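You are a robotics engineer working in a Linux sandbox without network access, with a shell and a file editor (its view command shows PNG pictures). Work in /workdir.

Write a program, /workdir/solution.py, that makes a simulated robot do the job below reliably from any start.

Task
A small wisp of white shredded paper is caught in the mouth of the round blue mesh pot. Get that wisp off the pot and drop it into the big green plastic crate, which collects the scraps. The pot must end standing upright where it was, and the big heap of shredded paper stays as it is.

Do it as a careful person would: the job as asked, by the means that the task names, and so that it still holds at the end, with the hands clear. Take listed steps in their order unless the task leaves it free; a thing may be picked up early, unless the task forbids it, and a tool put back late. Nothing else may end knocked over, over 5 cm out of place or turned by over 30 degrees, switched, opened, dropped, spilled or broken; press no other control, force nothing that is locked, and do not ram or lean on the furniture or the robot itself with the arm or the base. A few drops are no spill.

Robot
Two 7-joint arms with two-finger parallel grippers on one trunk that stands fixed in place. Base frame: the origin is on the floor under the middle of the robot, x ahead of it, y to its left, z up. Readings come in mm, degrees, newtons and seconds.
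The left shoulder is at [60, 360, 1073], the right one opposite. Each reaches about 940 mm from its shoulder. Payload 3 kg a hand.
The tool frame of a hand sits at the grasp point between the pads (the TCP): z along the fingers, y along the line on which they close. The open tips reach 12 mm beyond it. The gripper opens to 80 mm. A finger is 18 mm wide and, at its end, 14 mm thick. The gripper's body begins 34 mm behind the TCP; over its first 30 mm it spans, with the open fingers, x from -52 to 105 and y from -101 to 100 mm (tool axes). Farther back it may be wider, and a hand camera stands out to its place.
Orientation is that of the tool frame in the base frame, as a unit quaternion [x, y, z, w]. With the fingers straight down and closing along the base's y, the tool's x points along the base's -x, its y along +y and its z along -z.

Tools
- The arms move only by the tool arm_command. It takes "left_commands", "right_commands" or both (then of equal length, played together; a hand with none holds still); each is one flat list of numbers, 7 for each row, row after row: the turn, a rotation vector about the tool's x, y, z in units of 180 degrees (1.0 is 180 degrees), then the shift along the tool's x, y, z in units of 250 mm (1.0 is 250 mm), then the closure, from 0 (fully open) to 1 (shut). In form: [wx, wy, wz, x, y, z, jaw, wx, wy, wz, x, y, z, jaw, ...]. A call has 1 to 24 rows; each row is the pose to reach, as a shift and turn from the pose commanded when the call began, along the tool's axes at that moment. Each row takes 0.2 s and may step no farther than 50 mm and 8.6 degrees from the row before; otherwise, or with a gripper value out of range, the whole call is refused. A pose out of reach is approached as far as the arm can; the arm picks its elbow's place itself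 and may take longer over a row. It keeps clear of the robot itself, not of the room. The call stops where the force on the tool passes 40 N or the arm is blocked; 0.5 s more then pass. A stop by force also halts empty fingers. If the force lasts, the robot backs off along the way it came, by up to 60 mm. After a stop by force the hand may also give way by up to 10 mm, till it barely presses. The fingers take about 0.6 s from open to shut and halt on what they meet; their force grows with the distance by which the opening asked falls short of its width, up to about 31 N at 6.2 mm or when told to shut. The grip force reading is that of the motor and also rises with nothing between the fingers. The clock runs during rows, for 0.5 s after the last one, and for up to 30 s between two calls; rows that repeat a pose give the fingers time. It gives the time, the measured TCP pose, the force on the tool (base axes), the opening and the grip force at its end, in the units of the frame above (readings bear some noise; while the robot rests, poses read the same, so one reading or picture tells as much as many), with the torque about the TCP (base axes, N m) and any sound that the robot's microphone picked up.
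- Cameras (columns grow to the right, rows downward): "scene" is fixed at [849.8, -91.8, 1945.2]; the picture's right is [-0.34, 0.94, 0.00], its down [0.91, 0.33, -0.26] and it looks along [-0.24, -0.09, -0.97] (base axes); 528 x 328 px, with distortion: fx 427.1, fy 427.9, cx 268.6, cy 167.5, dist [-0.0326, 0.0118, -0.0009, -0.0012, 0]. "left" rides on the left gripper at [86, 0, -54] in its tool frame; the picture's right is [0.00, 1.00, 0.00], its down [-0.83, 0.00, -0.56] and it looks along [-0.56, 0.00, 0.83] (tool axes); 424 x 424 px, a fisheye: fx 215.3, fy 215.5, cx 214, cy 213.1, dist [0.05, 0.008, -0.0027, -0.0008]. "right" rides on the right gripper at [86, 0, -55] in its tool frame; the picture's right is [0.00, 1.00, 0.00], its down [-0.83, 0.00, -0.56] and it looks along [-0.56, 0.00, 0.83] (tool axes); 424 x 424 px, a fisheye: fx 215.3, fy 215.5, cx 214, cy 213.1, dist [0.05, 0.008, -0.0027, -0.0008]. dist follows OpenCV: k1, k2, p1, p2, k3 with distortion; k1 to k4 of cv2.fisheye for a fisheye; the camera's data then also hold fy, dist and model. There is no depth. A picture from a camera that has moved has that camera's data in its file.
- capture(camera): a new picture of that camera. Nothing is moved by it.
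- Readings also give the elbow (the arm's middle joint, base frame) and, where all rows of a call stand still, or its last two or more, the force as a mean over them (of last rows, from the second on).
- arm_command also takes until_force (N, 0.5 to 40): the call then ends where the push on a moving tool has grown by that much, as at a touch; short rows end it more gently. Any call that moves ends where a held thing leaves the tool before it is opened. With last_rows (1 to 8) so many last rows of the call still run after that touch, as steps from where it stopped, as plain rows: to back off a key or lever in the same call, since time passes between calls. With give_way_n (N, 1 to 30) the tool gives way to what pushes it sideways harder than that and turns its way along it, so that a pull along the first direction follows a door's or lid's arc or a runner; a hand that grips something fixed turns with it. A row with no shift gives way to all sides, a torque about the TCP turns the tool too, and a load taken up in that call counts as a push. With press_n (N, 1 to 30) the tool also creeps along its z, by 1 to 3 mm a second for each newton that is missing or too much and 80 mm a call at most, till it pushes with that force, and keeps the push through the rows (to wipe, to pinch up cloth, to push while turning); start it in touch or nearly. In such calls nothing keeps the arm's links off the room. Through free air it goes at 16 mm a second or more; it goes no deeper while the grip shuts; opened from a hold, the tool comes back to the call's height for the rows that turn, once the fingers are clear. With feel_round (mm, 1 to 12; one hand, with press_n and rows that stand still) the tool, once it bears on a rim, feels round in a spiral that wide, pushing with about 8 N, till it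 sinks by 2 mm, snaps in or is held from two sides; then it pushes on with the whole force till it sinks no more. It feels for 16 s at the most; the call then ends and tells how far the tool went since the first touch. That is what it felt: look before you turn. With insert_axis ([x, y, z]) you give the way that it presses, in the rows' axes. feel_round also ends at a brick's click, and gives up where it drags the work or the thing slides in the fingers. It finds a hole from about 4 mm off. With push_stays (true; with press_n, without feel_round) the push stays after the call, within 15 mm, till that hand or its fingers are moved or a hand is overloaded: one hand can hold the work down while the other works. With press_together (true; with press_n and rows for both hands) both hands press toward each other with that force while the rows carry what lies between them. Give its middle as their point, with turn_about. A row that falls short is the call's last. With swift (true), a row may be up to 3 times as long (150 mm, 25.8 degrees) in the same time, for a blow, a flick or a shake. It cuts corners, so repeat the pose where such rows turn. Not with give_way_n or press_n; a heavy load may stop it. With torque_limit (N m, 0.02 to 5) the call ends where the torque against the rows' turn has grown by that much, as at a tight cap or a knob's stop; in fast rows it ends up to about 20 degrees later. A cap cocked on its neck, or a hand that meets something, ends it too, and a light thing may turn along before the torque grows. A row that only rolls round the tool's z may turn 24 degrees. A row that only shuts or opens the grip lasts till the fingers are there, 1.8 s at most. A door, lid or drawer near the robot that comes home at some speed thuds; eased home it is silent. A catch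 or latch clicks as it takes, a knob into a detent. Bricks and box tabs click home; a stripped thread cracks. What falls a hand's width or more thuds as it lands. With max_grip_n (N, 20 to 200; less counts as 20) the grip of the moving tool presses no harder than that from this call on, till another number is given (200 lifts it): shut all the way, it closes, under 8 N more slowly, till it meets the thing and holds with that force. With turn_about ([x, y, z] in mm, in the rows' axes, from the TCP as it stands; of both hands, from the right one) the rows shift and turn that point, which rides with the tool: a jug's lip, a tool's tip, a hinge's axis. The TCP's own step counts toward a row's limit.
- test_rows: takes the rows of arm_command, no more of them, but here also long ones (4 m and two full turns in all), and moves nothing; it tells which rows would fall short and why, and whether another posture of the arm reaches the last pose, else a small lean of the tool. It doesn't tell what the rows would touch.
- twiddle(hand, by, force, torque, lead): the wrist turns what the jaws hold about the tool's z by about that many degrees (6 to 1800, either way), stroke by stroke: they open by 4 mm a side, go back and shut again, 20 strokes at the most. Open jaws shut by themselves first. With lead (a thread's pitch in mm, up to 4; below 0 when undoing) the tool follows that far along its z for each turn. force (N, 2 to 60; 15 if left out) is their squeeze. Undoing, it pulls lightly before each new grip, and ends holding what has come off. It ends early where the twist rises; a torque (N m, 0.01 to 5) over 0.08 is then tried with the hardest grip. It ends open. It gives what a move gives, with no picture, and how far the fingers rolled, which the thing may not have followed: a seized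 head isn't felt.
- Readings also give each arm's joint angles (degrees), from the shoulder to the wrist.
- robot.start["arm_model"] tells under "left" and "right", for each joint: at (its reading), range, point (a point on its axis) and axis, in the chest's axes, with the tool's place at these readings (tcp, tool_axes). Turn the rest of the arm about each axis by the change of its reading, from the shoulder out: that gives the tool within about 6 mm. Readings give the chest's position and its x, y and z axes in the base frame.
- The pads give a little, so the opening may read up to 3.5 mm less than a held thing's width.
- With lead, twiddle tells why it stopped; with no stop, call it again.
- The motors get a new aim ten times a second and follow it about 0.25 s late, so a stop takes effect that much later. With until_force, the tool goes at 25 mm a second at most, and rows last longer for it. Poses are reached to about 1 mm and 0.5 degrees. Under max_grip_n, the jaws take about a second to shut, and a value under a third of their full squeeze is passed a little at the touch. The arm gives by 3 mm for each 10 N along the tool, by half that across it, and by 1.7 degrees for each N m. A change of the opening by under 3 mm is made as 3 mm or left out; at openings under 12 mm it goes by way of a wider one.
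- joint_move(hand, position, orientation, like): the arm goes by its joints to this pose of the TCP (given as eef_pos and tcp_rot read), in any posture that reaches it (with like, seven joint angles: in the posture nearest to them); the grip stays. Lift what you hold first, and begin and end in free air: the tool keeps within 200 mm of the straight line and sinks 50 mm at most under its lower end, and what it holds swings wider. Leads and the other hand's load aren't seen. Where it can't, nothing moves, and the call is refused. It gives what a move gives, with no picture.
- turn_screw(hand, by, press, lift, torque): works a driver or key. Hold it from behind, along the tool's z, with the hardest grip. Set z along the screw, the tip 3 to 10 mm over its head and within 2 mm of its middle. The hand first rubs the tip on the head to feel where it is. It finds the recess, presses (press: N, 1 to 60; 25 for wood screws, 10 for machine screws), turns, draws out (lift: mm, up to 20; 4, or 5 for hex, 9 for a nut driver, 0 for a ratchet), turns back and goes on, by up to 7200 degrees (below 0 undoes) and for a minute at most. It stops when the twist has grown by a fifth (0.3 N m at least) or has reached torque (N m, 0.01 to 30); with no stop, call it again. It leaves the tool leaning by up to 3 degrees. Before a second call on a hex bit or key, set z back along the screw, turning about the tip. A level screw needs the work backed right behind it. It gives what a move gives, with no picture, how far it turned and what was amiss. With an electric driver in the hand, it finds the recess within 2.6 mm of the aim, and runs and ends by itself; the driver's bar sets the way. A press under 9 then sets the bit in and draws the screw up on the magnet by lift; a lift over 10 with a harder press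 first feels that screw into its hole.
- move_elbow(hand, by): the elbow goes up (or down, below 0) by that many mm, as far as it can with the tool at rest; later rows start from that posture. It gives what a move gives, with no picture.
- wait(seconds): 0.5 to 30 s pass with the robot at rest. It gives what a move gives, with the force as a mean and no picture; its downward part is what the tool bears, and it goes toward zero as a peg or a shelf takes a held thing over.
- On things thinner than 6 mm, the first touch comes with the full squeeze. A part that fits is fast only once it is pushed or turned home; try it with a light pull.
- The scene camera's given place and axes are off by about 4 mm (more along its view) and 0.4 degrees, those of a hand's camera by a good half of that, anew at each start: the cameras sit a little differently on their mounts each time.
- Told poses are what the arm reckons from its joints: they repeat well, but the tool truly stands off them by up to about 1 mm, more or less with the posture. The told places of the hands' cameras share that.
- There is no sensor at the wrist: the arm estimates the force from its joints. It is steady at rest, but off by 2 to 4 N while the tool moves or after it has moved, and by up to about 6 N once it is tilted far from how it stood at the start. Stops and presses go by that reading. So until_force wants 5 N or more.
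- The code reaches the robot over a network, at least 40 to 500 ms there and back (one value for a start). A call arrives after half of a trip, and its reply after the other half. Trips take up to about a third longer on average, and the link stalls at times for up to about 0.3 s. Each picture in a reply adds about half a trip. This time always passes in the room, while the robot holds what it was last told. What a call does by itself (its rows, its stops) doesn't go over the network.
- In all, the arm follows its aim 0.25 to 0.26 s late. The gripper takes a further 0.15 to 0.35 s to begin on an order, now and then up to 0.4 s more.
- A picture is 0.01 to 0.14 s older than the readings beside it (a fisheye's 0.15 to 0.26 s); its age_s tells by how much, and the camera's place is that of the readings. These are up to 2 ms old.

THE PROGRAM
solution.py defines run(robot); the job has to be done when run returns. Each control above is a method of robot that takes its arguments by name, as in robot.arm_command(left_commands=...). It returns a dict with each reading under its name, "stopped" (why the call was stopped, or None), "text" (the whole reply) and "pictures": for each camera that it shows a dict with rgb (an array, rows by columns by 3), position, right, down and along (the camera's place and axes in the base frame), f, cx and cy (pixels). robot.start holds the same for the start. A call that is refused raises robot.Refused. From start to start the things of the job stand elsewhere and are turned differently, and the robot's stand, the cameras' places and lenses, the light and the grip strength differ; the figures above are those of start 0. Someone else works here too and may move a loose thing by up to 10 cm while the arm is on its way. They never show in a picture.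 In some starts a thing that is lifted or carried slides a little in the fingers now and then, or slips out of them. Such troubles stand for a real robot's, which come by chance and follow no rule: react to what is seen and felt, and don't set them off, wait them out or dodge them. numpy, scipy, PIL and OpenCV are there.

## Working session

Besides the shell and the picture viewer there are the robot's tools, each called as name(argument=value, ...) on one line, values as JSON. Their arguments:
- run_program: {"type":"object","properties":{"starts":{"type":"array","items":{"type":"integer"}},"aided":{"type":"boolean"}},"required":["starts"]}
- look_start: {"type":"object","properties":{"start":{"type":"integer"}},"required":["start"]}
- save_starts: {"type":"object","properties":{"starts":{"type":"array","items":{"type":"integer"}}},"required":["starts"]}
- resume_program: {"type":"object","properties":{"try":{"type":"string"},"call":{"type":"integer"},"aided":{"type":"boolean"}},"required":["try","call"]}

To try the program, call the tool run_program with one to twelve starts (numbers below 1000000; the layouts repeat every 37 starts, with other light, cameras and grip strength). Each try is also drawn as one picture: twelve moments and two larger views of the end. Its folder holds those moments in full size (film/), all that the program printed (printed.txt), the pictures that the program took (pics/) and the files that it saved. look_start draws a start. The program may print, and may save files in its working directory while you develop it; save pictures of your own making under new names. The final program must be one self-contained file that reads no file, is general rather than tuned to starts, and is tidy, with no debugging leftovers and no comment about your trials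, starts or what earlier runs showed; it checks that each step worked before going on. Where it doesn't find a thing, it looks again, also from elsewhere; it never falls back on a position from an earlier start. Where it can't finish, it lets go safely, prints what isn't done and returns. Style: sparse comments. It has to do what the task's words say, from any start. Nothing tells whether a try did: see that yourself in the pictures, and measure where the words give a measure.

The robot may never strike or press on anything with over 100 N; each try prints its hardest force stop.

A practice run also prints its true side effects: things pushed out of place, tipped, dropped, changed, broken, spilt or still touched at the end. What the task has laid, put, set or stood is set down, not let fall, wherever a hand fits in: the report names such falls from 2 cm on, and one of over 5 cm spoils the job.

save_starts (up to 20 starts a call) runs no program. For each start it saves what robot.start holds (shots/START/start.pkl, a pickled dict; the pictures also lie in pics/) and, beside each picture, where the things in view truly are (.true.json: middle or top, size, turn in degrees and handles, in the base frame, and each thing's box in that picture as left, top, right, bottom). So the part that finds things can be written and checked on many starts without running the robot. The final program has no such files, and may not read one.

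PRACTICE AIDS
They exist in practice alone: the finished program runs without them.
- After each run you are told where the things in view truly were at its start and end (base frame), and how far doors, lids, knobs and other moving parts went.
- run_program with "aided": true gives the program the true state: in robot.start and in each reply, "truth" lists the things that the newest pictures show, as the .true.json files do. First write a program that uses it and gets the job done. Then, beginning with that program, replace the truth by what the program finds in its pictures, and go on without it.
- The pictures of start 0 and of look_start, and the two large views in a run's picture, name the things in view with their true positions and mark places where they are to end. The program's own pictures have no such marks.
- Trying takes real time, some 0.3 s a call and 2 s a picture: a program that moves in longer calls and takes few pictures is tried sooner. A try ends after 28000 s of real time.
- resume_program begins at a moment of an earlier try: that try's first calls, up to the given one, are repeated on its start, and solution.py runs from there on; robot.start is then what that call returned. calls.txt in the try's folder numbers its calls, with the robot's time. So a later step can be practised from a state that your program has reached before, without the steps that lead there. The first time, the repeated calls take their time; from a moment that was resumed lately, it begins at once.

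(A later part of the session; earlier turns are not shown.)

```bash
cd /workdir && cat solution.py | sed -n 1,430p
```

```text
"""Take the wisp of shredded paper off the blue mesh pot and drop it into the green crate."""
from collections import namedtuple
from itertools import combinations, product

import cv2
import numpy as np
from scipy import ndimage
from scipy.optimize import least_squares
from scipy.spatial import ConvexHull
from scipy.spatial.transform import Rotation

# Lengths in mm, angles in degrees.
CRATE_HALF = np.array([200.0, 150.0])
CRATE_HEIGHT, CRATE_WALL, CRATE_FLOOR = 170, 15, 15
POT_RADIUS, POT_HEIGHT = 40, 98
WISP_ON_POT, WISP_IN_CRATE, WISP_ON_TABLE = 108, 35, 20  # its height over the table
WISP_HANGS = 70

TIP = 12
HAND_CAMERA = np.array([86.0, 0.0, -54.0])
ARM_RANGE, WRIST_REACH, WRIST_BACK, WRIST_ASIDE = 900, 705, 207, 88
MARGIN, RIM_GAP = 20, 5.5
JAW_IN_POT = 0.65
TRIES = 8

CLOTH_TINT = np.exp([0.0, 0.14, 0.37])
PAPER_WARMTH = -0.11  # log of red over blue
POT_GLIMPSED, POT_PARTLY_SEEN, POT_SEEN, POT_WHOLLY_SEEN = 0.25, 0.7, 0.95, 1.35  # scores of sight_pot

UP = np.array([0.0, 0.0, 1.0])
DOWN = Rotation.from_quat([0, 1, 0, 0])

Blob = namedtuple("Blob", "view rays ray spread ragged")
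Sighting = namedtuple("Sighting", "centre blob")
Wisp = namedtuple("Wisp", "centre footprint")
Plan = namedtuple("Plan", "cost pos rot")


class Setback(Exception):
    """A step went wrong and can be tried again."""


class Unfinished(Exception):
    """The job cannot be finished."""


def unit(v):
    return v / np.maximum(np.linalg.norm(v, axis=-1, keepdims=True), 1e-9)


def apart(a, b):
    return np.linalg.norm(np.asarray(a)[..., :2] - np.asarray(b)[..., :2], axis=-1)


def direction(angle):
    return np.array([np.cos(np.radians(angle)), np.sin(np.radians(angle))])


def bearing(v):
    return np.degrees(np.arctan2(v[1], v[0]))


def grid(*axes):
    return np.stack(np.meshgrid(*axes, indexing="ij"), -1).astype(float)


def square(half, step=1):
    return grid(*[np.arange(-half, half + 1, step)] * 2)


def disc(radius):
    points = square(radius, 2)
    return points[apart(points, [0, 0]) < radius]


def at_height(xy, z):
    return np.concatenate([xy[..., :2], np.broadcast_to(z, xy.shape[:-1])[..., None]], -1)


def beyond_hull(points, corners):
    """How far level points lie outside the convex hull of corners, negative inside it."""
    sides = ConvexHull(corners[:, :2], qhull_options="QJ").equations
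    return (points[:, :2] @ sides[:, :2].T + sides[:, 2]).max(1)


def cheapest(plans):
    return min(plans, key=lambda plan: plan.cost, default=None)


def attitude(yaw, lean=0.0, toward=0.0):
    """Fingers down, turned by yaw, their tips then swung by lean toward a bearing."""
    swing = Rotation.from_rotvec(np.append(direction(toward - 90) * lean, 0), degrees=True)
    return swing * Rotation.from_euler("z", yaw, degrees=True) * DOWN


def turn_between(a, b):
    return np.degrees((a.inv() * b).magnitude())


def blend(a, b, shares):
    """Attitudes between a and b, never turning through the wrist's far side."""
    ends = []
    for rot in (a, b):
        fingers = rot.apply(UP)
        swing = unit(np.cross(-UP, fingers)) * np.arccos(np.clip(-fingers[2], -1, 1))
        yaw = (Rotation.from_rotvec(-swing) * rot * DOWN.inv()).as_rotvec()[2]
        ends.append(np.append(swing, yaw))
    mixed = ends[0] + np.outer(shares, ends[1] - ends[0])
    return Rotation.from_rotvec(mixed[:, :3]) * Rotation.from_rotvec(np.outer(mixed[:, 3], UP)) * DOWN


def white_level(rgb):
    """A camera's colour cast and brightness, taken from the blue tablecloth."""
    soft = cv2.GaussianBlur(rgb.astype(np.float32), (0, 0), 4) + 2
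    blueness = np.minimum(np.log(soft[..., 2] / soft[..., 0]), 2 * np.log(soft[..., 2] / soft[..., 1]))
    lit = soft.max(2) > 25
    level = np.percentile(blueness[lit], 98.5)
    for _ in range(6):
        cloth = lit & (abs(blueness - level) < 0.08)
        level = np.median(blueness[cloth])
    return np.median(soft[cloth], 0) / CLOTH_TINT


class View:
    """A picture, sorted by colour, with its camera's geometry."""

    def __init__(self, picture, white):
        self.eye = np.array(picture["position"], float)
        self.axes = np.array([picture[k] for k in ("right", "down", "along")], float)
        self.focal = np.array([picture["f"], picture.get("fy", picture["f"])], float)
        self.middle = np.array([picture["cx"], picture["cy"]], float)
        self.dist = np.array(picture.get("dist", np.zeros(5)), float)
        self.fisheye = picture.get("model") == "fisheye"
        rgb = (cv2.GaussianBlur(picture["rgb"].astype(np.float32), (0, 0), 0.8) + 2) / white
        self.light = np.log(rgb[..., 0])
        self.warmth = np.log(rgb[..., 0] / rgb[..., 2])
        greenness = np.log(rgb[..., 1] / rgb[..., 0])
        self.pale = (self.warmth > PAPER_WARMTH) & (greenness < 0.07) & (rgb[..., 0] > 1.2)
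        self.green = (greenness > 0.15) & (greenness + self.warmth > 0.2) & (rgb[..., 1] > 0.35)
        bluish = (self.warmth < -0.13) & (rgb[..., 2] > 0.5)
        self.cloth = cv2.morphologyEx(bluish.astype(np.uint8), cv2.MORPH_CLOSE, np.ones((7, 7))) > 0
        self.no_paper = self.cloth & (ndimage.distance_transform_edt(~self.pale) > 12)

    def bend(self, angle):
        return np.polyval(np.append(self.dist[3::-1], 1), angle ** 2)

    def rays(self, pixels):
        flat = (np.asarray(pixels, float) - self.middle) / self.focal
        if self.fisheye:
            angle = radius = np.linalg.norm(flat, axis=1)
            for _ in range(8):
                angle = radius / self.bend(angle)
            return np.c_[unit(flat) * np.sin(angle)[:, None], np.cos(angle)] @ self.axes
        flat = cv2.undistortPoints(flat[:, None], np.eye(3), self.dist)[:, 0]
        return unit(at_height(flat, 1.0)) @ self.axes

    def pixels(self, points):
        local = (points - self.eye) @ self.axes.T
        if self.fisheye:
            angle = np.arctan2(np.linalg.norm(local[:, :2], axis=1), local[:, 2])
            angle = np.minimum(angle, np.pi / 2)
            flat = unit(local[:, :2]) * (angle * self.bend(angle))[:, None]
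        else:
            flat = cv2.projectPoints(local, np.zeros(3), np.zeros(3), np.eye(3), self.dist)[0][:, 0]
        return flat * self.focal + self.middle

    def shows(self, layer, points):
        """The layer's value where each point is seen; zero outside the picture."""
        columns, rows = self.pixels(points.reshape(-1, 3)).T
        found = ndimage.map_coordinates(layer.astype(np.float32), [rows, columns], order=0)
        return found.reshape(points.shape[:-1]).astype(layer.dtype)

    def on_plane(self, rays, z):
        return self.eye + rays * ((z - self.eye[2]) / np.minimum(rays[..., 2:], -1e-3))

    def white_blobs(self):
        labels, _ = ndimage.label(self.pale, np.ones((3, 3)))
        blobs = []
        for label in np.flatnonzero(np.bincount(labels.ravel())[1:] >= 30) + 1:
            mask = labels == label
            if mask.mean() > 0.1 or np.median(self.warmth[mask]) > 0.12:
                continue
            pixels = np.argwhere(mask)[:, ::-1]
            rays = self.rays(pixels)
            spread = np.sqrt(abs(np.linalg.eigvalsh(np.cov(rays.T))[1:]))
            hull = cv2.contourArea(cv2.convexHull(pixels.astype(np.int32)))
            blobs.append(Blob(self, rays, unit(rays.mean(0)), spread, len(pixels) < 0.9 * hull))
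        return blobs

    def crate_outline(self):
        """Rays along the green area's edge, without the dents that things in front cut into it."""
        contours, _ = cv2.findContours(self.green.astype(np.uint8), cv2.RETR_EXTERNAL, cv2.CHAIN_APPROX_NONE)
        areas = [cv2.contourArea(contour) for contour in contours]
        large = [contour[:, 0] for contour, area in zip(contours, areas) if area > max(1000, max(areas) / 5)]
        if not large:
            return None
        rays = self.rays(np.vstack(large))
        rays = rays[rays[:, 2] < -0.15]
        if len(rays) < 100:
            return None
        flat = rays[:, :2] / -rays[:, 2:]
        rays = rays[beyond_hull(flat, flat) * rays[:, 2] ** 2 > -3 / self.focal[0]]
        return rays[:: 1 + len(rays) // 120]


def meeting_point(blobs):
    across = [np.eye(3) - np.outer(blob.ray, blob.ray) for blob in blobs]
    return np.linalg.lstsq(sum(across), sum(m @ blob.view.eye for m, blob in zip(across, blobs)), rcond=None)[0]


def could_be_wisp(blob, point):
    offset = point - blob.view.eye
    distance = offset @ blob.ray
    narrow, wide = blob.spread * distance
    return np.linalg.norm(offset - distance * blob.ray) < 10 + 0.01 * distance and 6.5 < narrow and 12 < wide < 32


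def sight_wisps(views, heights=()):
    """White things of the wisp's size: where two views agree, then where one puts them at a given height."""
    blobs = [blob for view in views for blob in view.white_blobs()]
    sightings = []
    for a, b in combinations(blobs, 2):
        if a.view is not b.view and a.ray @ b.ray < np.cos(np.radians(8)):
            point = meeting_point([a, b])
            if could_be_wisp(a, point) and could_be_wisp(b, point):
                agreeing = [blob for blob in blobs if could_be_wisp(blob, point)]
                sightings.append(Sighting(meeting_point(agreeing), agreeing[0]))
    unpaired = [blob for blob in blobs if not any(could_be_wisp(blob, centre) for centre, _ in sightings)]
    for z, blob in product(heights, unpaired):
        point = blob.view.on_plane(blob.ray, z)
        if blob.ragged and could_be_wisp(blob, point) and not any(view.shows(view.no_paper, point) for view in views):
            sightings.append(Sighting(point, blob))
    distinct = []
    for sighting in sightings:
        if all(np.linalg.norm(sighting.centre - other.centre) > 45 for other in distinct):
            distinct.append(sighting)
    return distinct


def sight_pot(view, near, table, radius):
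    """Where the pot's blue rim is seen upright over its blue bottom: (how sure that is, up to 2; the middle)."""
    spots = near[:2] + square(max(radius + POT_RADIUS + 16, 120))
    planes = np.array([at_height(spots, table + z) for z in (4, POT_HEIGHT - 1)])
    clear = view.shows(~ndimage.binary_dilation(view.green | (view.warmth > PAPER_WARMTH), iterations=2), planes)
    if clear[0].mean() < 0.15:
        return 0, near[:2]
    warmth = view.shows(view.warmth, planes)
    bottom, rim = zip(clear, np.percentile(warmth[0][clear[0]], 75) - warmth)

    def vote(plane, shape, if_cloth, if_blue):
        seen, blueness = plane
        votes = seen * np.interp(blueness, [0.05, 0.15], [if_cloth, if_blue])
        return cv2.filter2D(votes, -1, shape / shape.sum(), borderType=cv2.BORDER_CONSTANT)

    around = square(POT_RADIUS + 14)
    beyond = apart(around, [0, 0]) - POT_RADIUS
    # Only on the camera's side is the cloth beside the bottom not seen through the mesh.
    border = (abs(beyond - 8) < 6) & (around @ (view.eye[:2] - near[:2]) >= 0)
    score = (vote(bottom, beyond < -1, -2.5, 1) + vote(bottom, border, 0.15, -0.3)
             + vote(rim, abs(beyond + 1.2) < 1, -2.5, 1) + vote(rim, abs(beyond - 4.5) < 1.5, 0.5, -0.5))
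    score[apart(spots, near) > radius] = -np.inf
    best = np.unravel_index(score.argmax(), score.shape)
    return score[best], spots[best]


def pot_followed(before, after, middle, table):
    """Whether the pot kept its place in the picture while the camera moved."""
    points = at_height(middle + disc(POT_RADIUS - 2), table + 4)
    points = points[before.shows(before.warmth < PAPER_WARMTH, points)]
    patches = before.shows(before.light, points), after.shows(after.light, points + after.eye - before.eye)
    return len(points) > 300 and np.corrcoef(*patches)[0, 1] > 0.65


class Crate:
    def __init__(self, x, y, yaw, table):
        self.centre, self.yaw, self.table = np.array([x, y]), yaw, table
        self.rim = table + CRATE_HEIGHT
        self.axes = np.array([direction(yaw), direction(yaw + 90)])
        self.corners = self.centre + (grid([-1, 1], [-1, 1]).reshape(4, 2) * CRATE_HALF) @ self.axes

    def outside(self, points):
        """Level distance from the outer walls, negative within them."""
        beyond = abs((points[..., :2] - self.centre) @ self.axes.T) - CRATE_HALF
        return np.linalg.norm(np.maximum(beyond, 0), axis=-1) + np.minimum(beyond.max(-1), 0)

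    def holds(self, point):
        return self.outside(point) < -25 and self.table < point[2] < self.rim - 40

    def shows_wisp(self, view):
        """Whether the view sees the wisp on the crate's floor, through its open top."""
        return any(blob.ragged and self.outside(view.on_plane(blob.ray, self.rim)) < -CRATE_WALL
                   and self.holds(point := view.on_plane(blob.ray, self.table + WISP_IN_CRATE))
                   and could_be_wisp(blob, point) for blob in view.white_blobs())

    def shift_from(self, other):
        return apart(self.corners[:, None], other.corners).min(1).max()

    def misfit(self, view, outline):
        """How far each outline ray passes outside the silhouette; about mm for a near camera."""
        soles = at_height(self.centre + 0.975 * (self.corners - self.centre), self.table)
        feet = view.on_plane(unit(soles - view.eye), self.rim)
        points = view.on_plane(outline, self.rim)
        gaps = beyond_hull(points, np.vstack([self.corners, feet[:, :2]]))
        return gaps * np.sqrt(-outline[:, 2]) * 400 / (100 + np.linalg.norm(points - view.eye, axis=1))


def sight_crate(views, table=None):
    """Fit the crate to its green outlines, with the table's height if that is not known; or None."""
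    outlines = [(view, rays) for view in views if (rays := view.crate_outline()) is not None]
    if len(outlines) < (2 if table is None else 1):
        return None
    known = [] if table is None else [table]

    def misfits(pose):
        crate = Crate(*pose, *known)
        gaps = np.concatenate([crate.misfit(view, rays) for view, rays in outlines])
        # Outline inside the silhouette may just be something in front of the crate.
        return np.where(gaps > 0, gaps, 10 * np.tanh(gaps / 10))

    lowest_eye = min(view.eye[2] for view, _ in outlines)
    fits = []
    for height, yaw in product(known or lowest_eye - np.array([400, 550]), range(0, 180, 30)):
        middle = np.median([view.on_plane(unit(rays.mean(0)), height + 100) for view, rays in outlines], 0)
        start = [*middle[:2], yaw, height][:4 - len(known)]
        fit = least_squares(misfits, start, loss="soft_l1", f_scale=3, max_nfev=40)
        crate = Crate(*fit.x, *known)
        if crate.rim < lowest_eye - 30 and np.mean(abs(fit.fun) < 4) > 0.35 and np.mean(fit.fun > 15) < 0.05:
            fits.append((fit.cost, crate))
    return min(fits, key=lambda fit: fit[0], default=(0, None))[1]


class Arm:
    """One arm, moved in straight lines."""

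    # Fingers, body and camera mount, as points in the tool frame.
    HAND = np.vstack([grid(*axes).reshape(-1, 3) for axes in (
        ([-9, 9], np.linspace(-54, 54, 7), [TIP]),
        ([-11, 11], np.linspace(-68, 68, 7), [-12]),
        ([-24, 24], np.linspace(-101, 101, 11), [-34]),
        ([-33, 33], np.linspace(-101, 101, 11), [-60, -85, -110, -150]),
        ([-52, 55, 72, 90, 108], [-20, 0, 20], [-42, -65, -88]))])

    def __init__(self, robot, side):
        self.robot, self.side = robot, side
        self.shoulder = np.add(robot.start["chest position"], robot.start["arm_model"][side]["point"][0])
        self.jaw = 0.0
        self.read(robot.start)

    def read(self, reply):
        self.pos = np.array(reply[self.side + "_eef_pos"], float)
        self.rot = Rotation.from_quat(reply[self.side + "_tcp_rot"])
        self.opening = reply[self.side + "_gripper_width"]

    def heading(self, point):
        return bearing(point[:2] - self.shoulder[:2])

    def wrist(self, pos, rot):
        fingers = rot.apply(UP)
        back = self.shoulder - pos
        return pos - WRIST_BACK * fingers + WRIST_ASIDE * unit(back - (back @ fingers)[..., None] * fingers)

    def reaches(self, pos, rot):
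        return np.linalg.norm(self.wrist(pos, rot) - self.shoulder, axis=-1) < WRIST_REACH

    def shape(self, pos, rot):
        """The open hand, the wrist and the forearm as balls: offsets from the TCP, and radii."""
        hand = rot.apply(self.HAND)
        neck = rot.apply(np.outer([-140, -190, -240], UP))
        wrist = self.wrist(pos, rot)
        forearm = wrist - pos + np.outer([0, 70, 140, 210], unit(self.shoulder - wrist))
        return np.vstack([hand, neck, forearm]), np.repeat([0, 55, 65], [len(hand), len(neck), len(forearm)])

    def play(self, rows, **options):
        """Send rows of (position, attitude, jaw); gives why the call stopped, if it did."""
        back = self.rot.inv()
        numbers = [float(n) for pos, rot, jaw in rows
                   for n in (*(back * rot).as_rotvec() / np.pi, *back.apply(pos - self.pos) / 250, jaw)]
        reply = self.robot.arm_command(**{self.side + "_commands": numbers}, **options)
        self.read(reply)
        return reply["stopped"]

    def move(self, pos, rot=None, step=35, **options):
        rot = self.rot if rot is None else rot
        path = blend(self.rot, rot, np.linspace(0, 1, 11))
        turn = 10 * turn_between(path[:-1], path[1:]).max()
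        count = int(max(np.linalg.norm(pos - self.pos) / step, turn / 7)) + 1
        shares = np.append(np.arange(1, count + 1) / count, 1)
        rows = [(self.pos + share * (pos - self.pos), turned, self.jaw)
                for share, turned in zip(shares, blend(self.rot, rot, shares))]
        for first in range(0, len(rows), 22):
            part = rows[first:first + 22]
            stopped = self.play(part, **options)
            end, turned, _ = part[-1]
            if stopped or np.linalg.norm(self.pos - end) > 5 or turn_between(self.rot, turned) > 1.5:
                raise Setback((stopped or f"the {self.side} hand fell short").split(";")[0])

    def grip(self, jaw, rows=3):
        steps = np.append(np.linspace(self.jaw, jaw, rows + 1)[1:], [jaw] * 3)
        self.jaw = jaw
        return self.play([(self.pos, self.rot, step) for step in steps])

    def touch_down(self, depth):
        """Creep straight down; tells whether the fingers met something."""
        rows = [(self.pos - UP * depth * share, self.rot, self.jaw) for share in np.linspace(0, 1, 25)[1:]]
        return bool(self.play(rows, until_force=6))


class Layout:
    """What is known of the table, and the poses that fit into it."""

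    def __init__(self):
        self.crate = self.table = self.pot = None
        self.views = []
        self.tried = []

    def at_pot_height(self, point):
        return abs(point[2] - self.table - WISP_ON_POT) < 40

    def in_pot(self, point):
        return apart(point, self.pot) < POT_RADIUS - 10 and point[2] < self.table + POT_HEIGHT + 2

    def safe_height(self, arm, rot):
        """The TCP height at which hand and wisp pass over everything on the table."""
        if self.crate is None:
            return arm.shoulder[2]
        offsets, radii = arm.shape(arm.pos, rot)
        return self.crate.rim + 35 + max(WISP_HANGS, (radii - offsets[:, 2]).max())

    def lowest(self, arm, spots, rot, margin=MARGIN):
        """The lowest TCP height over each spot at which the arm clears the crate's walls and the pot."""
```

```bash
cd /workdir && cat solution.py | sed -n 430,840p
```

```text
        """The lowest TCP height over each spot at which the arm clears the crate's walls and the pot."""
        offsets, radii = arm.shape(at_height(spots.mean(0), self.table + 80), rot)
        xy = spots[:, None] + offsets[:, :2]
        at_wall = abs(self.crate.outside(xy) + CRATE_WALL / 2) < CRATE_WALL / 2 + margin + radii
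        ground = np.where(at_wall, self.crate.rim + 10, self.table + 2)
        at_pot = apart(xy, self.pot) < POT_RADIUS + margin + radii
        ground = np.where(at_pot, np.maximum(ground, self.table + POT_HEIGHT + RIM_GAP), ground)
        return (ground + radii - offsets[:, 2]).max(1)

    def clutter(self, arm, pos, rot):
        """The share of the hand's low parts that would not have bare cloth under and round them."""
        points = pos + arm.shape(pos, rot)[0] + grid([-MARGIN, MARGIN], [-MARGIN, MARGIN], [0]).reshape(4, 1, 3)
        bare = np.any([view.shows(view.cloth, at_height(points, self.table)) for view in self.views], 0)
        return np.mean((points[..., 2] < self.table + CRATE_HEIGHT) & ~bare)

    def within_reach(self, arm, pos, rot):
        return arm.reaches(pos, rot) & arm.reaches(at_height(pos, self.safe_height(arm, rot)), rot)

    def repeats(self, centre, rot):
        """How often the hand, turned about like this, has already gone for the wisp in this place."""
        return sum(apart(centre, place) < 15 and turn_between(turned, rot) < 33 for place, turned in self.tried)

    def plan_free_spot(self, arm, near):
        """The fingertips on bare cloth, with room for the hand; None if no such spot is seen."""
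        spots = self.pot + square(300, 25).reshape(-1, 2)
        spots = spots[(self.crate.outside(spots) > 130) & (apart(spots, self.pot) > 150)]
        for spot in spots[np.argsort(apart(spots, near))]:
            pos, rot = at_height(spot, self.table + TIP), attitude(arm.heading(spot))
            if (self.within_reach(arm, pos, rot) and self.lowest(arm, spot[None], rot)[0] < pos[2] + 5
                    and self.clutter(arm, pos, rot) == 0):
                return Plan(apart(spot, near), pos, rot)
        return None

    def plan_grasp(self, arm, wisp):
        """Across the wisp's narrow side, leaning only about the closing line; None if nothing fits."""
        slides, margins = grid([0, -11, 11, -22, 22], [MARGIN, MARGIN / 2]).reshape(-1, 2).T
        plans = []
        for turn in range(-110, 111, 5):
            yaw = arm.heading(wisp.centre) + turn
            axes = np.array([direction(yaw), direction(yaw + 90)])
            along, across = axes @ wisp.footprint.T
            middle = np.percentile(along, [2, 98]).mean()
            strip = across[abs(along - middle) < 14]
            edges = np.percentile(strip if len(strip) else across, [0.5, 99.5])
            spots = np.outer(middle + slides, axes[0]) + edges.mean() * axes[1]
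            for lean in (0, -12, 12, -24, 24, -36, 36):
                rot = attitude(yaw, lean, yaw)
                heights = np.maximum(self.lowest(arm, spots, rot, margins[:, None]), wisp.centre[2] - 10)
                poses = at_height(spots, heights)
                effort = np.ptp(edges) + 0.1 * np.ptp(across) + 0.4 * abs(lean) + 0.02 * abs(turn)
                costs = 3 * heights + effort + abs(slides) + 2 * (MARGIN - margins)
                costs[(heights > wisp.centre[2] + 18) | ~self.within_reach(arm, poses, rot)] = np.inf
                if np.isfinite(costs.min()):
                    pos = poses[costs.argmin()]
                    doubt = 60 * self.clutter(arm, pos, rot) + 20 * self.repeats(wisp.centre, rot)
                    plans.append(Plan(costs.min() + doubt, pos, rot))
        return cheapest(plans)

    def plan_reach_in(self, arm):
        """Straight over the pot's mouth; None if the hand has no room there."""
        pos = at_height(self.pot, self.table + POT_HEIGHT + 25)
        plans = []
        for turn in range(-110, 111, 5):
            rot = attitude(arm.heading(pos) + turn)
            if self.lowest(arm, pos[None, :2], rot)[0] < pos[2] and self.within_reach(arm, pos, rot):
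                plans.append(Plan(self.repeats(pos, rot) + turn_between(arm.rot, rot) / 600, pos, rot))
        return cheapest(plans)

    def plan_drop(self, arm):
        """As deep in the crate and as far from its walls as the arm gets; None if it is out of reach."""
        crate = self.crate
        spots = crate.centre + grid(np.linspace(-120, 120, 17), np.linspace(-70, 70, 11)).reshape(-1, 2) @ crate.axes
        heading = arm.heading(crate.centre)
        plans = []
        for turn, lean in product(range(-105, 106, 15), (0, 10, 20, 30, 40, 50)):
            rot = attitude(heading + turn, lean, heading)
            poses = at_height(spots, np.maximum(self.lowest(arm, spots, rot), self.table + CRATE_FLOOR + 35))
            effort = 0.5 * lean + 0.06 * turn_between(arm.rot, rot)
            costs = poses[:, 2] + effort + 0.9 * crate.outside(spots) + 0.05 * apart(spots, arm.pos)
            costs[~self.within_reach(arm, poses, rot)] = np.inf
            if np.isfinite(costs.min()):
                plans.append(Plan(costs.min(), poses[costs.argmin()], rot))
        return cheapest(plans)


class Job(Layout):
    def __init__(self, robot):
        super().__init__()
        self.robot = robot
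        self.arms = [Arm(robot, "left"), Arm(robot, "right")]
        self.white = {name: white_level(picture["rgb"]) for name, picture in robot.start["pictures"].items()}
        self.pot_home = self.last_place = None
        self.table_felt = False

    def view(self, camera):
        picture = self.robot.capture(camera=camera)["pictures"][camera]
        if camera not in self.white:
            self.white[camera] = white_level(picture["rgb"])
        return View(picture, self.white[camera])

    def look_round(self):
        """New pictures from all cameras; renews the crate's place and tells whether it was seen."""
        self.views = [self.view(camera) for camera in ("scene", "left", "right")]
        crate = sight_crate(self.views, self.table)
        if crate:
            self.crate, self.table = crate, crate.table
        if self.pot is not None:
            self.track_pot(self.views)
        return crate is not None

    def track_pot(self, views, at_least=POT_SEEN):
        """Renew the pot's place from those views that are near enough; tells whether it was seen."""
        near = [view for view in views if np.linalg.norm(view.eye - at_height(self.pot, self.table)) < 450]
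        sure, middle = max((sight_pot(view, self.pot, self.table, 130) for view in near),
                           key=lambda found: found[0], default=(0, None))
        if sure > at_least:
            self.pot = middle
        return sure > at_least

    def rise(self, step=20):
        arm = self.arm
        safe = self.safe_height(arm, arm.rot)
        if arm.pos[2] < safe - 5:
            arm.move(at_height(arm.pos, safe), step=step)

    def travel(self, arm, pos, rot, step=35):
        """Up, across and, if pos is higher than that, on to it; ends above anything lower."""
        safe = max(self.safe_height(arm, turned) for turned in blend(arm.rot, rot, np.linspace(0, 1, 5)))
        if arm.pos[2] < safe - 5:
            arm.move(at_height(arm.pos, safe), step=20)
        arm.move(at_height(pos, max(pos[2], safe)), rot, step)

    def hover(self, planner, *aim):
        """Go above the pose that the planner gives, planning anew while things are being moved."""
        for _ in range(4):
            crate, pot = self.crate, self.pot
            plan = planner(self.arm, *aim)
            if plan is None:
                raise Setback("the hand has no room there")
            self.travel(self.arm, plan.pos, plan.rot, step=25)
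            if self.look_round() and self.crate.shift_from(crate) < 12 and apart(self.pot, pot) < 20:
                return plan.pos
        raise Setback("the crate or the pot is not seen at rest")

    def park(self, arm):
        place = arm.shoulder + [340, 160 * np.sign(arm.shoulder[1]), 150]
        if np.linalg.norm(arm.pos - place) > 10:
            self.travel(arm, place, attitude(0))

    def other(self, arm):
        return self.arms[arm is self.arms[0]]

    def use(self, arm):
        self.arm = arm
        self.park(self.other(arm))

    def choose_arm(self, centre):
        def cost(arm):
            grasp = self.plan_grasp(arm, Wisp(centre, centre[:2] + disc(35)))
            if grasp is None:
                return 1e6 + apart(centre, arm.shoulder)
            return grasp.cost + 0.2 * apart(centre, arm.shoulder) + (0 if self.plan_drop(arm) else 100)

        self.use(min(self.arms, key=cost))

    def outlooks(self):
        """Look from here, then with the arms out of the way, then from several places over the table."""
        yield self.look_round()
        for arm in self.arms:
            self.park(arm)
        yield self.look_round()
        for x, y in ((520, 200), (520, -200), (680, 50), (680, -200), (620, 400)):
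            self.use(self.arms[y < 0])
            self.travel(self.arm, np.array([x, y, self.arm.shoulder[2] + 100]), attitude(0))
            yield self.look_round()

    def look_at(self, point, aside):
        """A picture from the hand, over the point or that far beside it, away from the crate."""
        arm = self.arm
        heading = arm.heading(point)
        yaw = heading + np.clip((bearing(self.crate.centre - point[:2]) - heading + 180) % 360 - 180, -100, 100)
        for lean in range(0, 51, 10):
            rot = attitude(yaw, lean, heading)
            spot = point[:2] - aside * direction(yaw) - rot.apply(HAND_CAMERA)[:2]
            pos = at_height(spot, max(point[2] + 135, self.safe_height(arm, rot)))
            if arm.reaches(pos, rot):
                break
        self.travel(arm, pos, rot)
        return self.view(arm.side)

    def examine(self, guess):
        """Look at a white thing closely, from two places; the wisp, or None."""
        views = [self.look_at(guess, aside) for aside in (0, 100)]
        self.look_round()
        self.views += views
        pot_seen = self.track_pot(views)
        for centre, blob in sorted(sight_wisps(views), key=lambda found: apart(found.centre, guess)):
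            if apart(centre, guess) < 130 and blob.ragged and centre[2] > self.table - 10:
                if self.at_pot_height(centre) and not pot_seen:
                    self.pot = centre[:2]
                return Wisp(centre, blob.view.on_plane(blob.rays, centre[2])[:, :2])
        return None

    def look_into_pot(self):
        """The wisp if it has sunk into the pot, else None."""
        view = self.look_at(at_height(self.pot, self.table + POT_HEIGHT), 0)
        pot_seen = self.track_pot([view], POT_PARTLY_SEEN)
        inside = at_height(self.pot + disc(POT_RADIUS - 10), self.table + POT_HEIGHT / 2)
        if pot_seen and view.shows(view.pale, inside).mean() > 0.15:
            return Wisp(inside.mean(0), inside[:, :2])
        return None

    def nearby_wisps(self, *heights):
        """Where the last pictures may show the wisp, within the arms' range."""
        places = [found.centre for found in sight_wisps(self.views, [self.table + z for z in heights])]
        return [place for place in places if self.table - 15 < place[2] < self.crate.rim + 40
                and min(apart(place, arm.shoulder) for arm in self.arms) < ARM_RANGE]

    def find_pot_under_wisp(self):
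        for seen in self.outlooks():
            places = filter(self.at_pot_height, self.nearby_wisps(WISP_ON_POT) if seen else [])
            scores = [(sight_pot(view, place, self.table, 24)[0], place) for place in places for view in self.views]
            sure, place = max(scores, key=lambda found: found[0], default=(0, None))
            if sure > POT_GLIMPSED:
                self.pot, self.last_place = place[:2], place
                return
        raise Unfinished("the wisp was not moved: the crate, or the pot with the wisp, was not found")

    def feel_table(self):
        """The cameras give heights to some mm only; passing just over the pot's rim needs better."""
        arms = sorted(self.arms, key=lambda arm: apart(arm.shoulder, self.pot))
        arm = next((arm for _ in self.outlooks() for arm in arms if self.plan_free_spot(arm, self.pot)), None)
        if arm is None:
            raise Unfinished("the wisp was not moved: there is no free spot to feel the table's height")
        self.use(arm)
        pos = self.hover(self.plan_free_spot, self.pot)
        arm.move(pos + 70 * UP, step=20)
        arm.move(pos + 28 * UP, step=5, until_force=10)
        touched = arm.touch_down(42)
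        table = arm.pos[2] - TIP
        if not touched or abs(table - self.table) > 22:
            raise Setback("the table was not felt where it is seen")
        self.table, self.table_felt = table, True
        self.crate = Crate(*self.crate.centre, self.crate.yaw, table)
        self.rise()

    def find_wisp(self):
        """The wisp wherever it lies now; None if that is in the crate."""
        for _ in self.outlooks():
            places = [place for place in self.nearby_wisps(WISP_ON_POT, WISP_ON_TABLE)
                      if apart(place, self.last_place) < 400]
            in_crate = any(map(self.crate.holds, places)) or any(map(self.crate.shows_wisp, self.views[1:]))
            if self.tried and in_crate and all(apart(place, self.pot) > 50 for place in places):
                return None
            for place in sorted(places, key=lambda place: np.linalg.norm(place - self.last_place))[:2]:
                self.choose_arm(place)
                wisp = self.examine(place)
                if wisp and apart(wisp.centre, place) > 30:
                    wisp = self.examine(wisp.centre)
                if wisp:
                    self.last_place = wisp.centre
                    return None if self.crate.holds(wisp.centre) else wisp
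            if self.tried:
                self.choose_arm(at_height(self.pot, self.table + WISP_ON_POT))
                if wisp := self.look_into_pot():
                    return wisp
        raise Unfinished("the wisp is neither seen in the crate nor found elsewhere")

    def holding(self):
        arm = self.arm
        if arm.jaw < 1:
            return False
        if arm.opening > 0.6:
            return True
        view = self.view(arm.side)
        beside_pads = arm.pos + arm.rot.apply(grid(range(20, 36, 3), range(-15, 16, 3), [0, 5]).reshape(-1, 3))
        return view.shows(view.pale, beside_pads).mean() > 0.25

    def pick(self, wisp):
        arm = self.arm
        pos = self.hover(self.plan_grasp, wisp)
        self.tried.append((wisp.centre, arm.rot))
        arm.move(at_height(pos, max(pos[2] + 55, self.crate.rim)), step=15)
        view = self.view(arm.side)
        around = at_height(wisp.centre[:2] + disc(60), wisp.centre[2])
        paper = around[view.shows(view.pale, around)]
        if len(paper) < 150 or apart(paper.mean(0), wisp.footprint.mean(0)) > 12:
            raise Setback("the wisp is not seen where it was")
        if self.pot_home is None:
            self.pot_home = self.pot
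        arm.move(pos, step=5, until_force=8)
        arm.grip(0.25)
        if arm.opening > 70:
            arm.grip(0.0)
            raise Setback("the fingers met something firm")
        self.pinch_and_lift(slack=0.0)

    def fish_out(self):
        """Take the wisp from inside the pot, the fingers open only as far as its mouth allows."""
        arm = self.arm
        self.look_into_pot()
        pos = self.hover(self.plan_reach_in)
        self.tried.append((self.pot, arm.rot))
        arm.grip(JAW_IN_POT)
        arm.move(pos, step=15)
        arm.touch_down(45)
        self.pinch_and_lift(slack=JAW_IN_POT)

    def pinch_and_lift(self, slack):
        """Lift in stages, and let go again if the pot comes along."""
        arm = self.arm
        start = arm.pos
        arm.grip(1.0, rows=5)
        view = self.view(arm.side)
        for lift in (25, 55):
            arm.move(start + lift * UP, step=4)
            before, view = view, self.view(arm.side)
            if apart(start, self.pot) < POT_RADIUS + MARGIN and pot_followed(before, view, self.pot, self.table):
                arm.move(start, step=3)
                arm.grip(slack)
                raise Setback("the pot came along with the wisp")
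        self.rise(step=8)
        if not self.holding():
            raise Setback("the fingers came up empty")

    def get_wisp(self):
        """Take the wisp in the fingers; False if it lies in the crate."""
        if self.arm.jaw > 0:
            self.last_place = self.arm.pos
            self.arm.grip(0.0)
        wisp = self.find_wisp()
        if wisp and self.in_pot(wisp.centre):
            self.fish_out()
        elif wisp:
            self.pick(wisp)
        return wisp is not None

    def deliver(self):
        arm = self.arm
        self.look_round()
        if self.plan_drop(arm) is None:
            self.set_down()
            raise Setback("the crate is out of this arm's reach")
        self.last_place = self.hover(self.plan_drop)
        if not self.holding():
            raise Setback("the wisp slipped out of the fingers")
        arm.move(self.last_place, step=5, until_force=10)
        arm.grip(0.0, rows=5)

    def set_down(self):
        """Lay the held wisp on the table, as near to the other arm as there is room."""
        arm = self.arm
        self.last_place = self.hover(self.plan_free_spot, self.other(arm).shoulder)
        arm.move(self.last_place + 20 * UP, step=5, until_force=10)
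        arm.grip(0.0, rows=5)

    def check_pot(self):
        for aside in (100, 0, 180):
            view = self.look_at(at_height(self.pot, self.table + POT_HEIGHT), aside)
            standing = self.track_pot([view], POT_WHOLLY_SEEN)
            if standing:
                break
        self.park(self.arm)
        if not standing:
            raise Unfinished("the wisp is in the crate, but the pot is not seen standing")
        if self.pot_home is not None and apart(self.pot, self.pot_home) > 45:
            raise Unfinished("the wisp is in the crate, but the pot is not where it stood")

    def do(self):
        for _ in range(TRIES):
            try:
                self.rise()
                if self.pot is None:
                    self.find_pot_under_wisp()
                if not self.table_felt:
                    self.feel_table()
                if not (self.holding() or self.get_wisp()):
                    return self.check_pot()
                self.deliver()
            except Setback as setback:
                print("Setback:", setback)
        raise Unfinished("the wisp has not been seen to reach the crate")

    def let_go(self):
        steps = (self.rise, lambda: self.holding() and self.set_down(), lambda: self.arm.grip(0.0), self.rise)
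        for step in steps:
            try:
                step()
            except (Setback, Unfinished, self.robot.Refused) as trouble:
                print("While letting go:", trouble)


def run(robot):
    job = Job(robot)
    try:
        job.do()
        print("Done: the wisp lies in the crate and the pot stands in its place.")
    except (Unfinished, robot.Refused) as reason:
        job.let_go()
        print("Not done:", reason)
```

run_program(starts=[1024,1025,1026,1027,1028,1029,1030,1031,1032,1033,1034,1035])

```text
start 1024: the program ran to its end; ended at 97 s after 58 calls; force stops 0; side effects: none; picture: runs/029_start1024/film.png
truly, at the start (base frame, mm): wisp of shredded paper middle [680.0, 160.0, 865.0], turned -90.0 degrees; delivery crate middle [731.0, -110.0, 845.0], turned -22.0 degrees; pen pot middle [680.0, 160.0, 809.0], turned -90.0 degrees
truly, at the end (base frame, mm): wisp of shredded paper middle [689.0, -86.0, 789.0]; delivery crate middle [731.0, -110.0, 845.0], turned -22.0 degrees
truly, parts that move: upper blank right front tab turns from 90 (shut) to 0 (open) degrees: -0 at the start, -0 to -0 on the way, -0 at the end; lower blank right front tab turns from 90 (shut) to 0 (open) degrees: -0 at the start, -0 to -0 on the way, -0 at the end; tape roll turns from 0 (shut) to 360 (open) degrees: -0 at the start, -0 to -0 on the way, -0 at the end; upper blank right wall turns from 90 (shut) to 0 (open) degrees: 0 at the start, 0 to 0 on the way, 0 at the end
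Done: the wisp lies in the crate and the pot stands in its place.

start 1025: the program ran to its end; ended at 101 s after 57 calls; force stops 0; side effects: none; picture: runs/029_start1025/film.png
truly, at the start (base frame, mm): wisp of shredded paper middle [680.0, 160.0, 865.0], turned -90.0 degrees; delivery crate middle [685.0, -271.0, 845.0], turned -126.0 degrees; pen pot middle [680.0, 160.0, 809.0], turned -90.0 degrees
truly, at the end (base frame, mm): wisp of shredded paper middle [739.0, -296.0, 790.0]; delivery crate middle [685.0, -271.0, 845.0], turned -126.0 degrees
truly, parts that move: upper blank right front tab turns from 90 (shut) to 0 (open) degrees: -0 at the start, -0 to -0 on the way, -0 at the end; lower blank right front tab turns from 90 (shut) to 0 (open) degrees: -0 at the start, -0 to -0 on the way, -0 at the end; upper blank right wall turns from 90 (shut) to 0 (open) degrees: 0 at the start, 0 to 0 on the way, 0 at the end; tape roll turns from 0 (shut) to 360 (open) degrees: -0 at the start, -0 to -0 on the way, -0 at the end
Done: the wisp lies in the crate and the pot stands in its place.

start 1026: the program ran to its end; ended at 123 s after 58 calls; force stops 0; side effects: none; picture: runs/029_start1026/film.png
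truly, at the start (base frame, mm): wisp of shredded paper middle [680.0, 210.0, 865.0], turned -90.0 degrees; delivery crate middle [676.0, -109.0, 845.0], turned 97.0 degrees; pen pot middle [680.0, 210.0, 809.0], turned -90.0 degrees
truly, at the end (base frame, mm): wisp of shredded paper middle [659.0, -56.0, 792.0]; delivery crate middle [676.0, -109.0, 845.0], turned 97.0 degrees
truly, parts that move: upper blank right front tab turns from 90 (shut) to 0 (open) degrees: -0 at the start, -0 to -0 on the way, -0 at the end; lower blank right front tab turns from 90 (shut) to 0 (open) degrees: -0 at the start, -0 to -0 on the way, -0 at the end; upper blank right wall turns from 90 (shut) to 0 (open) degrees: 0 at the start, 0 to 0 on the way, 0 at the end; tape roll turns from 0 (shut) to 360 (open) degrees: -0 at the start, -0 to -0 on the way, -0 at the end; lower blank right wall turns from 90 (shut) to 0 (open) degrees: 0 at the start, 0 to 0 on the way, 0 at the end
Done: the wisp lies in the crate and the pot stands in its place.

start 1027: the program ran to its end; ended at 102 s after 58 calls; force stops 0; side effects: none; picture: runs/029_start1027/film.png
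truly, at the start (base frame, mm): wisp of shredded paper middle [630.0, 160.0, 865.0], turned -90.0 degrees; delivery crate middle [643.0, -135.0, 845.0], turned 15.0 degrees
truly, at the end (base frame, mm): wisp of shredded paper middle [635.0, -131.0, 791.0]; delivery crate middle [643.0, -135.0, 845.0], turned 15.0 degrees
truly, parts that move: upper blank right front tab turns from 90 (shut) to 0 (open) degrees: -0 at the start, -0 to -0 on the way, -0 at the end; lower blank right front tab turns from 90 (shut) to 0 (open) degrees: -0 at the start, -0 to -0 on the way, -0 at the end; tape roll turns from 0 (shut) to 360 (open) degrees: -0 at the start, -0 to -0 on the way, -0 at the end; upper blank right wall turns from 90 (shut) to 0 (open) degrees: 0 at the start, 0 to 0 on the way, 0 at the end
Done: the wisp lies in the crate and the pot stands in its place.

start 1028: the program ran to its end; ended at 129 s after 58 calls; force stops 0; side effects: none; picture: runs/029_start1028/film.png
truly, at the start (base frame, mm): wisp of shredded paper middle [680.0, 210.0, 865.0], turned -90.0 degrees; delivery crate middle [703.0, -140.0, 845.0], turned 11.0 degrees; pen pot middle [680.0, 210.0, 809.0], turned -90.0 degrees
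truly, at the end (base frame, mm): wisp of shredded paper middle [678.0, -141.0, 791.0]; delivery crate middle [703.0, -140.0, 845.0], turned 11.0 degrees
truly, parts that move: upper blank right front tab turns from 90 (shut) to 0 (open) degrees: -0 at the start, -0 to -0 on the way, -0 at the end; lower blank right front tab turns from 90 (shut) to 0 (open) degrees: -0 at the start, -0 to -0 on the way, -0 at the end; upper blank right wall turns from 90 (shut) to 0 (open) degrees: 0 at the start, 0 to 0 on the way, 0 at the end; tape roll turns from 0 (shut) to 360 (open) degrees: -0 at the start, -0 to -0 on the way, -0 at the end
Done: the wisp lies in the crate and the pot stands in its place.

start 1029: the program ran to its end; ended at 121 s after 57 calls; force stops 0; side effects: none; picture: runs/029_start1029/film.png
truly, at the start (base frame, mm): wisp of shredded paper middle [680.0, 110.0, 865.0], turned -90.0 degrees; delivery crate middle [739.0, -202.0, 845.0], turned -118.0 degrees; pen pot middle [680.0, 110.0, 809.0], turned -90.0 degrees
truly, at the end (base frame, mm): wisp of shredded paper middle [770.0, -163.0, 791.0]; delivery crate middle [739.0, -202.0, 845.0], turned -118.0 degrees
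truly, parts that move: upper blank right front tab turns from 90 (shut) to 0 (open) degrees: -0 at the start, -0 to -0 on the way, -0 at the end; lower blank right front tab turns from 90 (shut) to 0 (open) degrees: -0 at the start, -0 to -0 on the way, -0 at the end; upper blank right wall turns from 90 (shut) to 0 (open) degrees: 0 at the start, 0 to 0 on the way, 0 at the end; upper blank front wall turns from 90 (shut) to 0 (open) degrees: 0 at the start, 0 to 0 on the way, 0 at the end
Done: the wisp lies in the crate and the pot stands in its place.

start 1030: the program ran to its end; ended at 128 s after 57 calls; force stops 0; side effects: none; picture: runs/029_start1030/film.png
truly, at the start (base frame, mm): wisp of shredded paper middle [630.0, 210.0, 865.0], turned -90.0 degrees; delivery crate middle [709.0, -230.0, 845.0], turned 1.0 degrees; pen pot middle [630.0, 210.0, 809.0], turned -90.0 degrees
truly, at the end (base frame, mm): wisp of shredded paper middle [658.0, -225.0, 792.0]; delivery crate middle [709.0, -230.0, 845.0], turned 1.0 degrees
Done: the wisp lies in the crate and the pot stands in its place.

start 1031: the program ran to its end; ended at 111 s after 57 calls; force stops 0; side effects: none; picture: runs/029_start1031/film.png
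truly, at the start (base frame, mm): wisp of shredded paper middle [630.0, 160.0, 865.0], turned -90.0 degrees; delivery crate middle [662.0, -326.0, 845.0], turned 10.0 degrees; pen pot middle [630.0, 160.0, 809.0], turned -90.0 degrees; gift with a red bow middle [910.0, 257.0, 859.0], turned -89.0 degrees
truly, at the end (base frame, mm): wisp of shredded paper middle [708.0, -338.0, 792.0]; delivery crate middle [662.0, -326.0, 845.0], turned 10.0 degrees
Done: the wisp lies in the crate and the pot stands in its place.

start 1032: the program ran to its end; ended at 108 s after 60 calls; force stops 0; side effects: none; picture: runs/029_start1032/film.png
truly, at the start (base frame, mm): wisp of shredded paper middle [730.0, 210.0, 865.0], turned -90.0 degrees; delivery crate middle [762.0, -81.0, 845.0], turned -5.0 degrees
truly, at the end (base frame, mm): wisp of shredded paper middle [741.0, -96.0, 791.0]; delivery crate middle [762.0, -81.0, 845.0], turned -5.0 degrees
truly, parts that move: upper blank right front tab turns from 90 (shut) to 0 (open) degrees: -0 at the start, -0 to -0 on the way, -0 at the end; lower blank right front tab turns from 90 (shut) to 0 (open) degrees: -0 at the start, -0 to -0 on the way, -0 at the end; tape roll turns from 0 (shut) to 360 (open) degrees: -0 at the start, -0 to -0 on the way, -0 at the end; upper blank right wall turns from 90 (shut) to 0 (open) degrees: 0 at the start, 0 to 0 on the way, 0 at the end; lower blank right wall turns from 90 (shut) to 0 (open) degrees: 0 at the start, 0 to 0 on the way, 0 at the end
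Done: the wisp lies in the crate and the pot stands in its place.

start 1033: the program ran to its end; ended at 96 s after 58 calls; force stops 0; side effects: none; picture: runs/029_start1033/film.png
truly, at the start (base frame, mm): wisp of shredded paper middle [630.0, 210.0, 865.0], turned -90.0 degrees; delivery crate middle [659.0, -193.0, 845.0], turned 20.0 degrees; pen pot middle [630.0, 210.0, 809.0], turned -90.0 degrees
truly, at the end (base frame, mm): wisp of shredded paper middle [621.0, -205.0, 791.0]; delivery crate middle [659.0, -193.0, 845.0], turned 20.0 degrees
truly, parts that move: upper blank right front tab turns from 90 (shut) to 0 (open) degrees: -0 at the start, -0 to -0 on the way, -0 at the end; lower blank right front tab turns from 90 (shut) to 0 (open) degrees: -0 at the start, -0 to -0 on the way, -0 at the end; tape roll turns from 0 (shut) to 360 (open) degrees: -0 at the start, -0 to -0 on the way, -0 at the end; upper blank right wall turns from 90 (shut) to 0 (open) degrees: 0 at the start, 0 to 0 on the way, 0 at the end
Done: the wisp lies in the crate and the pot stands in its place.

start 1034: the program ran to its end; ended at 123 s after 56 calls; force stops 0; side effects: none; picture: runs/029_start1034/film.png
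truly, at the start (base frame, mm): wisp of shredded paper middle [730.0, 160.0, 865.0], turned -90.0 degrees; delivery crate middle [766.0, -232.0, 845.0], turned -137.0 degrees; pen pot middle [730.0, 160.0, 809.0], turned -90.0 degrees
truly, at the end (base frame, mm): wisp of shredded paper middle [787.0, -276.0, 791.0]; delivery crate middle [766.0, -232.0, 845.0], turned -137.0 degrees
truly, parts that move: upper blank right front tab turns from 90 (shut) to 0 (open) degrees: -0 at the start, -0 to -0 on the way, -0 at the end; lower blank right front tab turns from 90 (shut) to 0 (open) degrees: -0 at the start, -0 to -0 on the way, -0 at the end; upper blank right wall turns from 90 (shut) to 0 (open) degrees: 0 at the start, 0 to 0 on the way, 0 at the end; tape roll turns from 0 (shut) to 360 (open) degrees: -0 at the start, -0 to -0 on the way, -0 at the end
Done: the wisp lies in the crate and the pot stands in its place.

start 1035: the program ran to its end; ended at 115 s after 58 calls; force stops 0; side effects: none; picture: runs/029_start1035/film.png
truly, at the start (base frame, mm): wisp of shredded paper middle [630.0, 210.0, 865.0], turned -90.0 degrees; delivery crate middle [622.0, -94.0, 845.0], turned -6.0 degrees; pen pot middle [630.0, 210.0, 809.0], turned -90.0 degrees
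truly, at the end (base frame, mm): wisp of shredded paper middle [593.0, -84.0, 789.0]; delivery crate middle [622.0, -94.0, 845.0], turned -6.0 degrees
truly, parts that move: upper blank right front tab turns from 90 (shut) to 0 (open) degrees: -0 at the start, -0 to -0 on the way, -0 at the end; lower blank right front tab turns from 90 (shut) to 0 (open) degrees: -0 at the start, -0 to -0 on the way, -0 at the end; tape roll turns from 0 (shut) to 360 (open) degrees: -0 at the start, -0 to -0 on the way, -0 at the end; upper blank right wall turns from 90 (shut) to 0 (open) degrees: 0 at the start, 0 to 0 on the way, 0 at the end
Done: the wisp lies in the crate and the pot stands in its place.
```

```bash
cd /workdir && ls runs/028_start1018 runs/028_start1018/film && cat runs/028_start1018/printed.txt
```

```text
runs/028_start1018:
calls.txt
film
film.png
pics
printed.txt
solution.py

runs/028_start1018/film:
00_0s.png
01_2s.png
02_8s.png
03_21s.png
04_28s.png
05_33s.png
06_39s.png
07_59s.png
08_67s.png
09_78s.png
10_93s.png
11_100s.png
Done: the wisp lies in the crate and the pot stands in its place.
```

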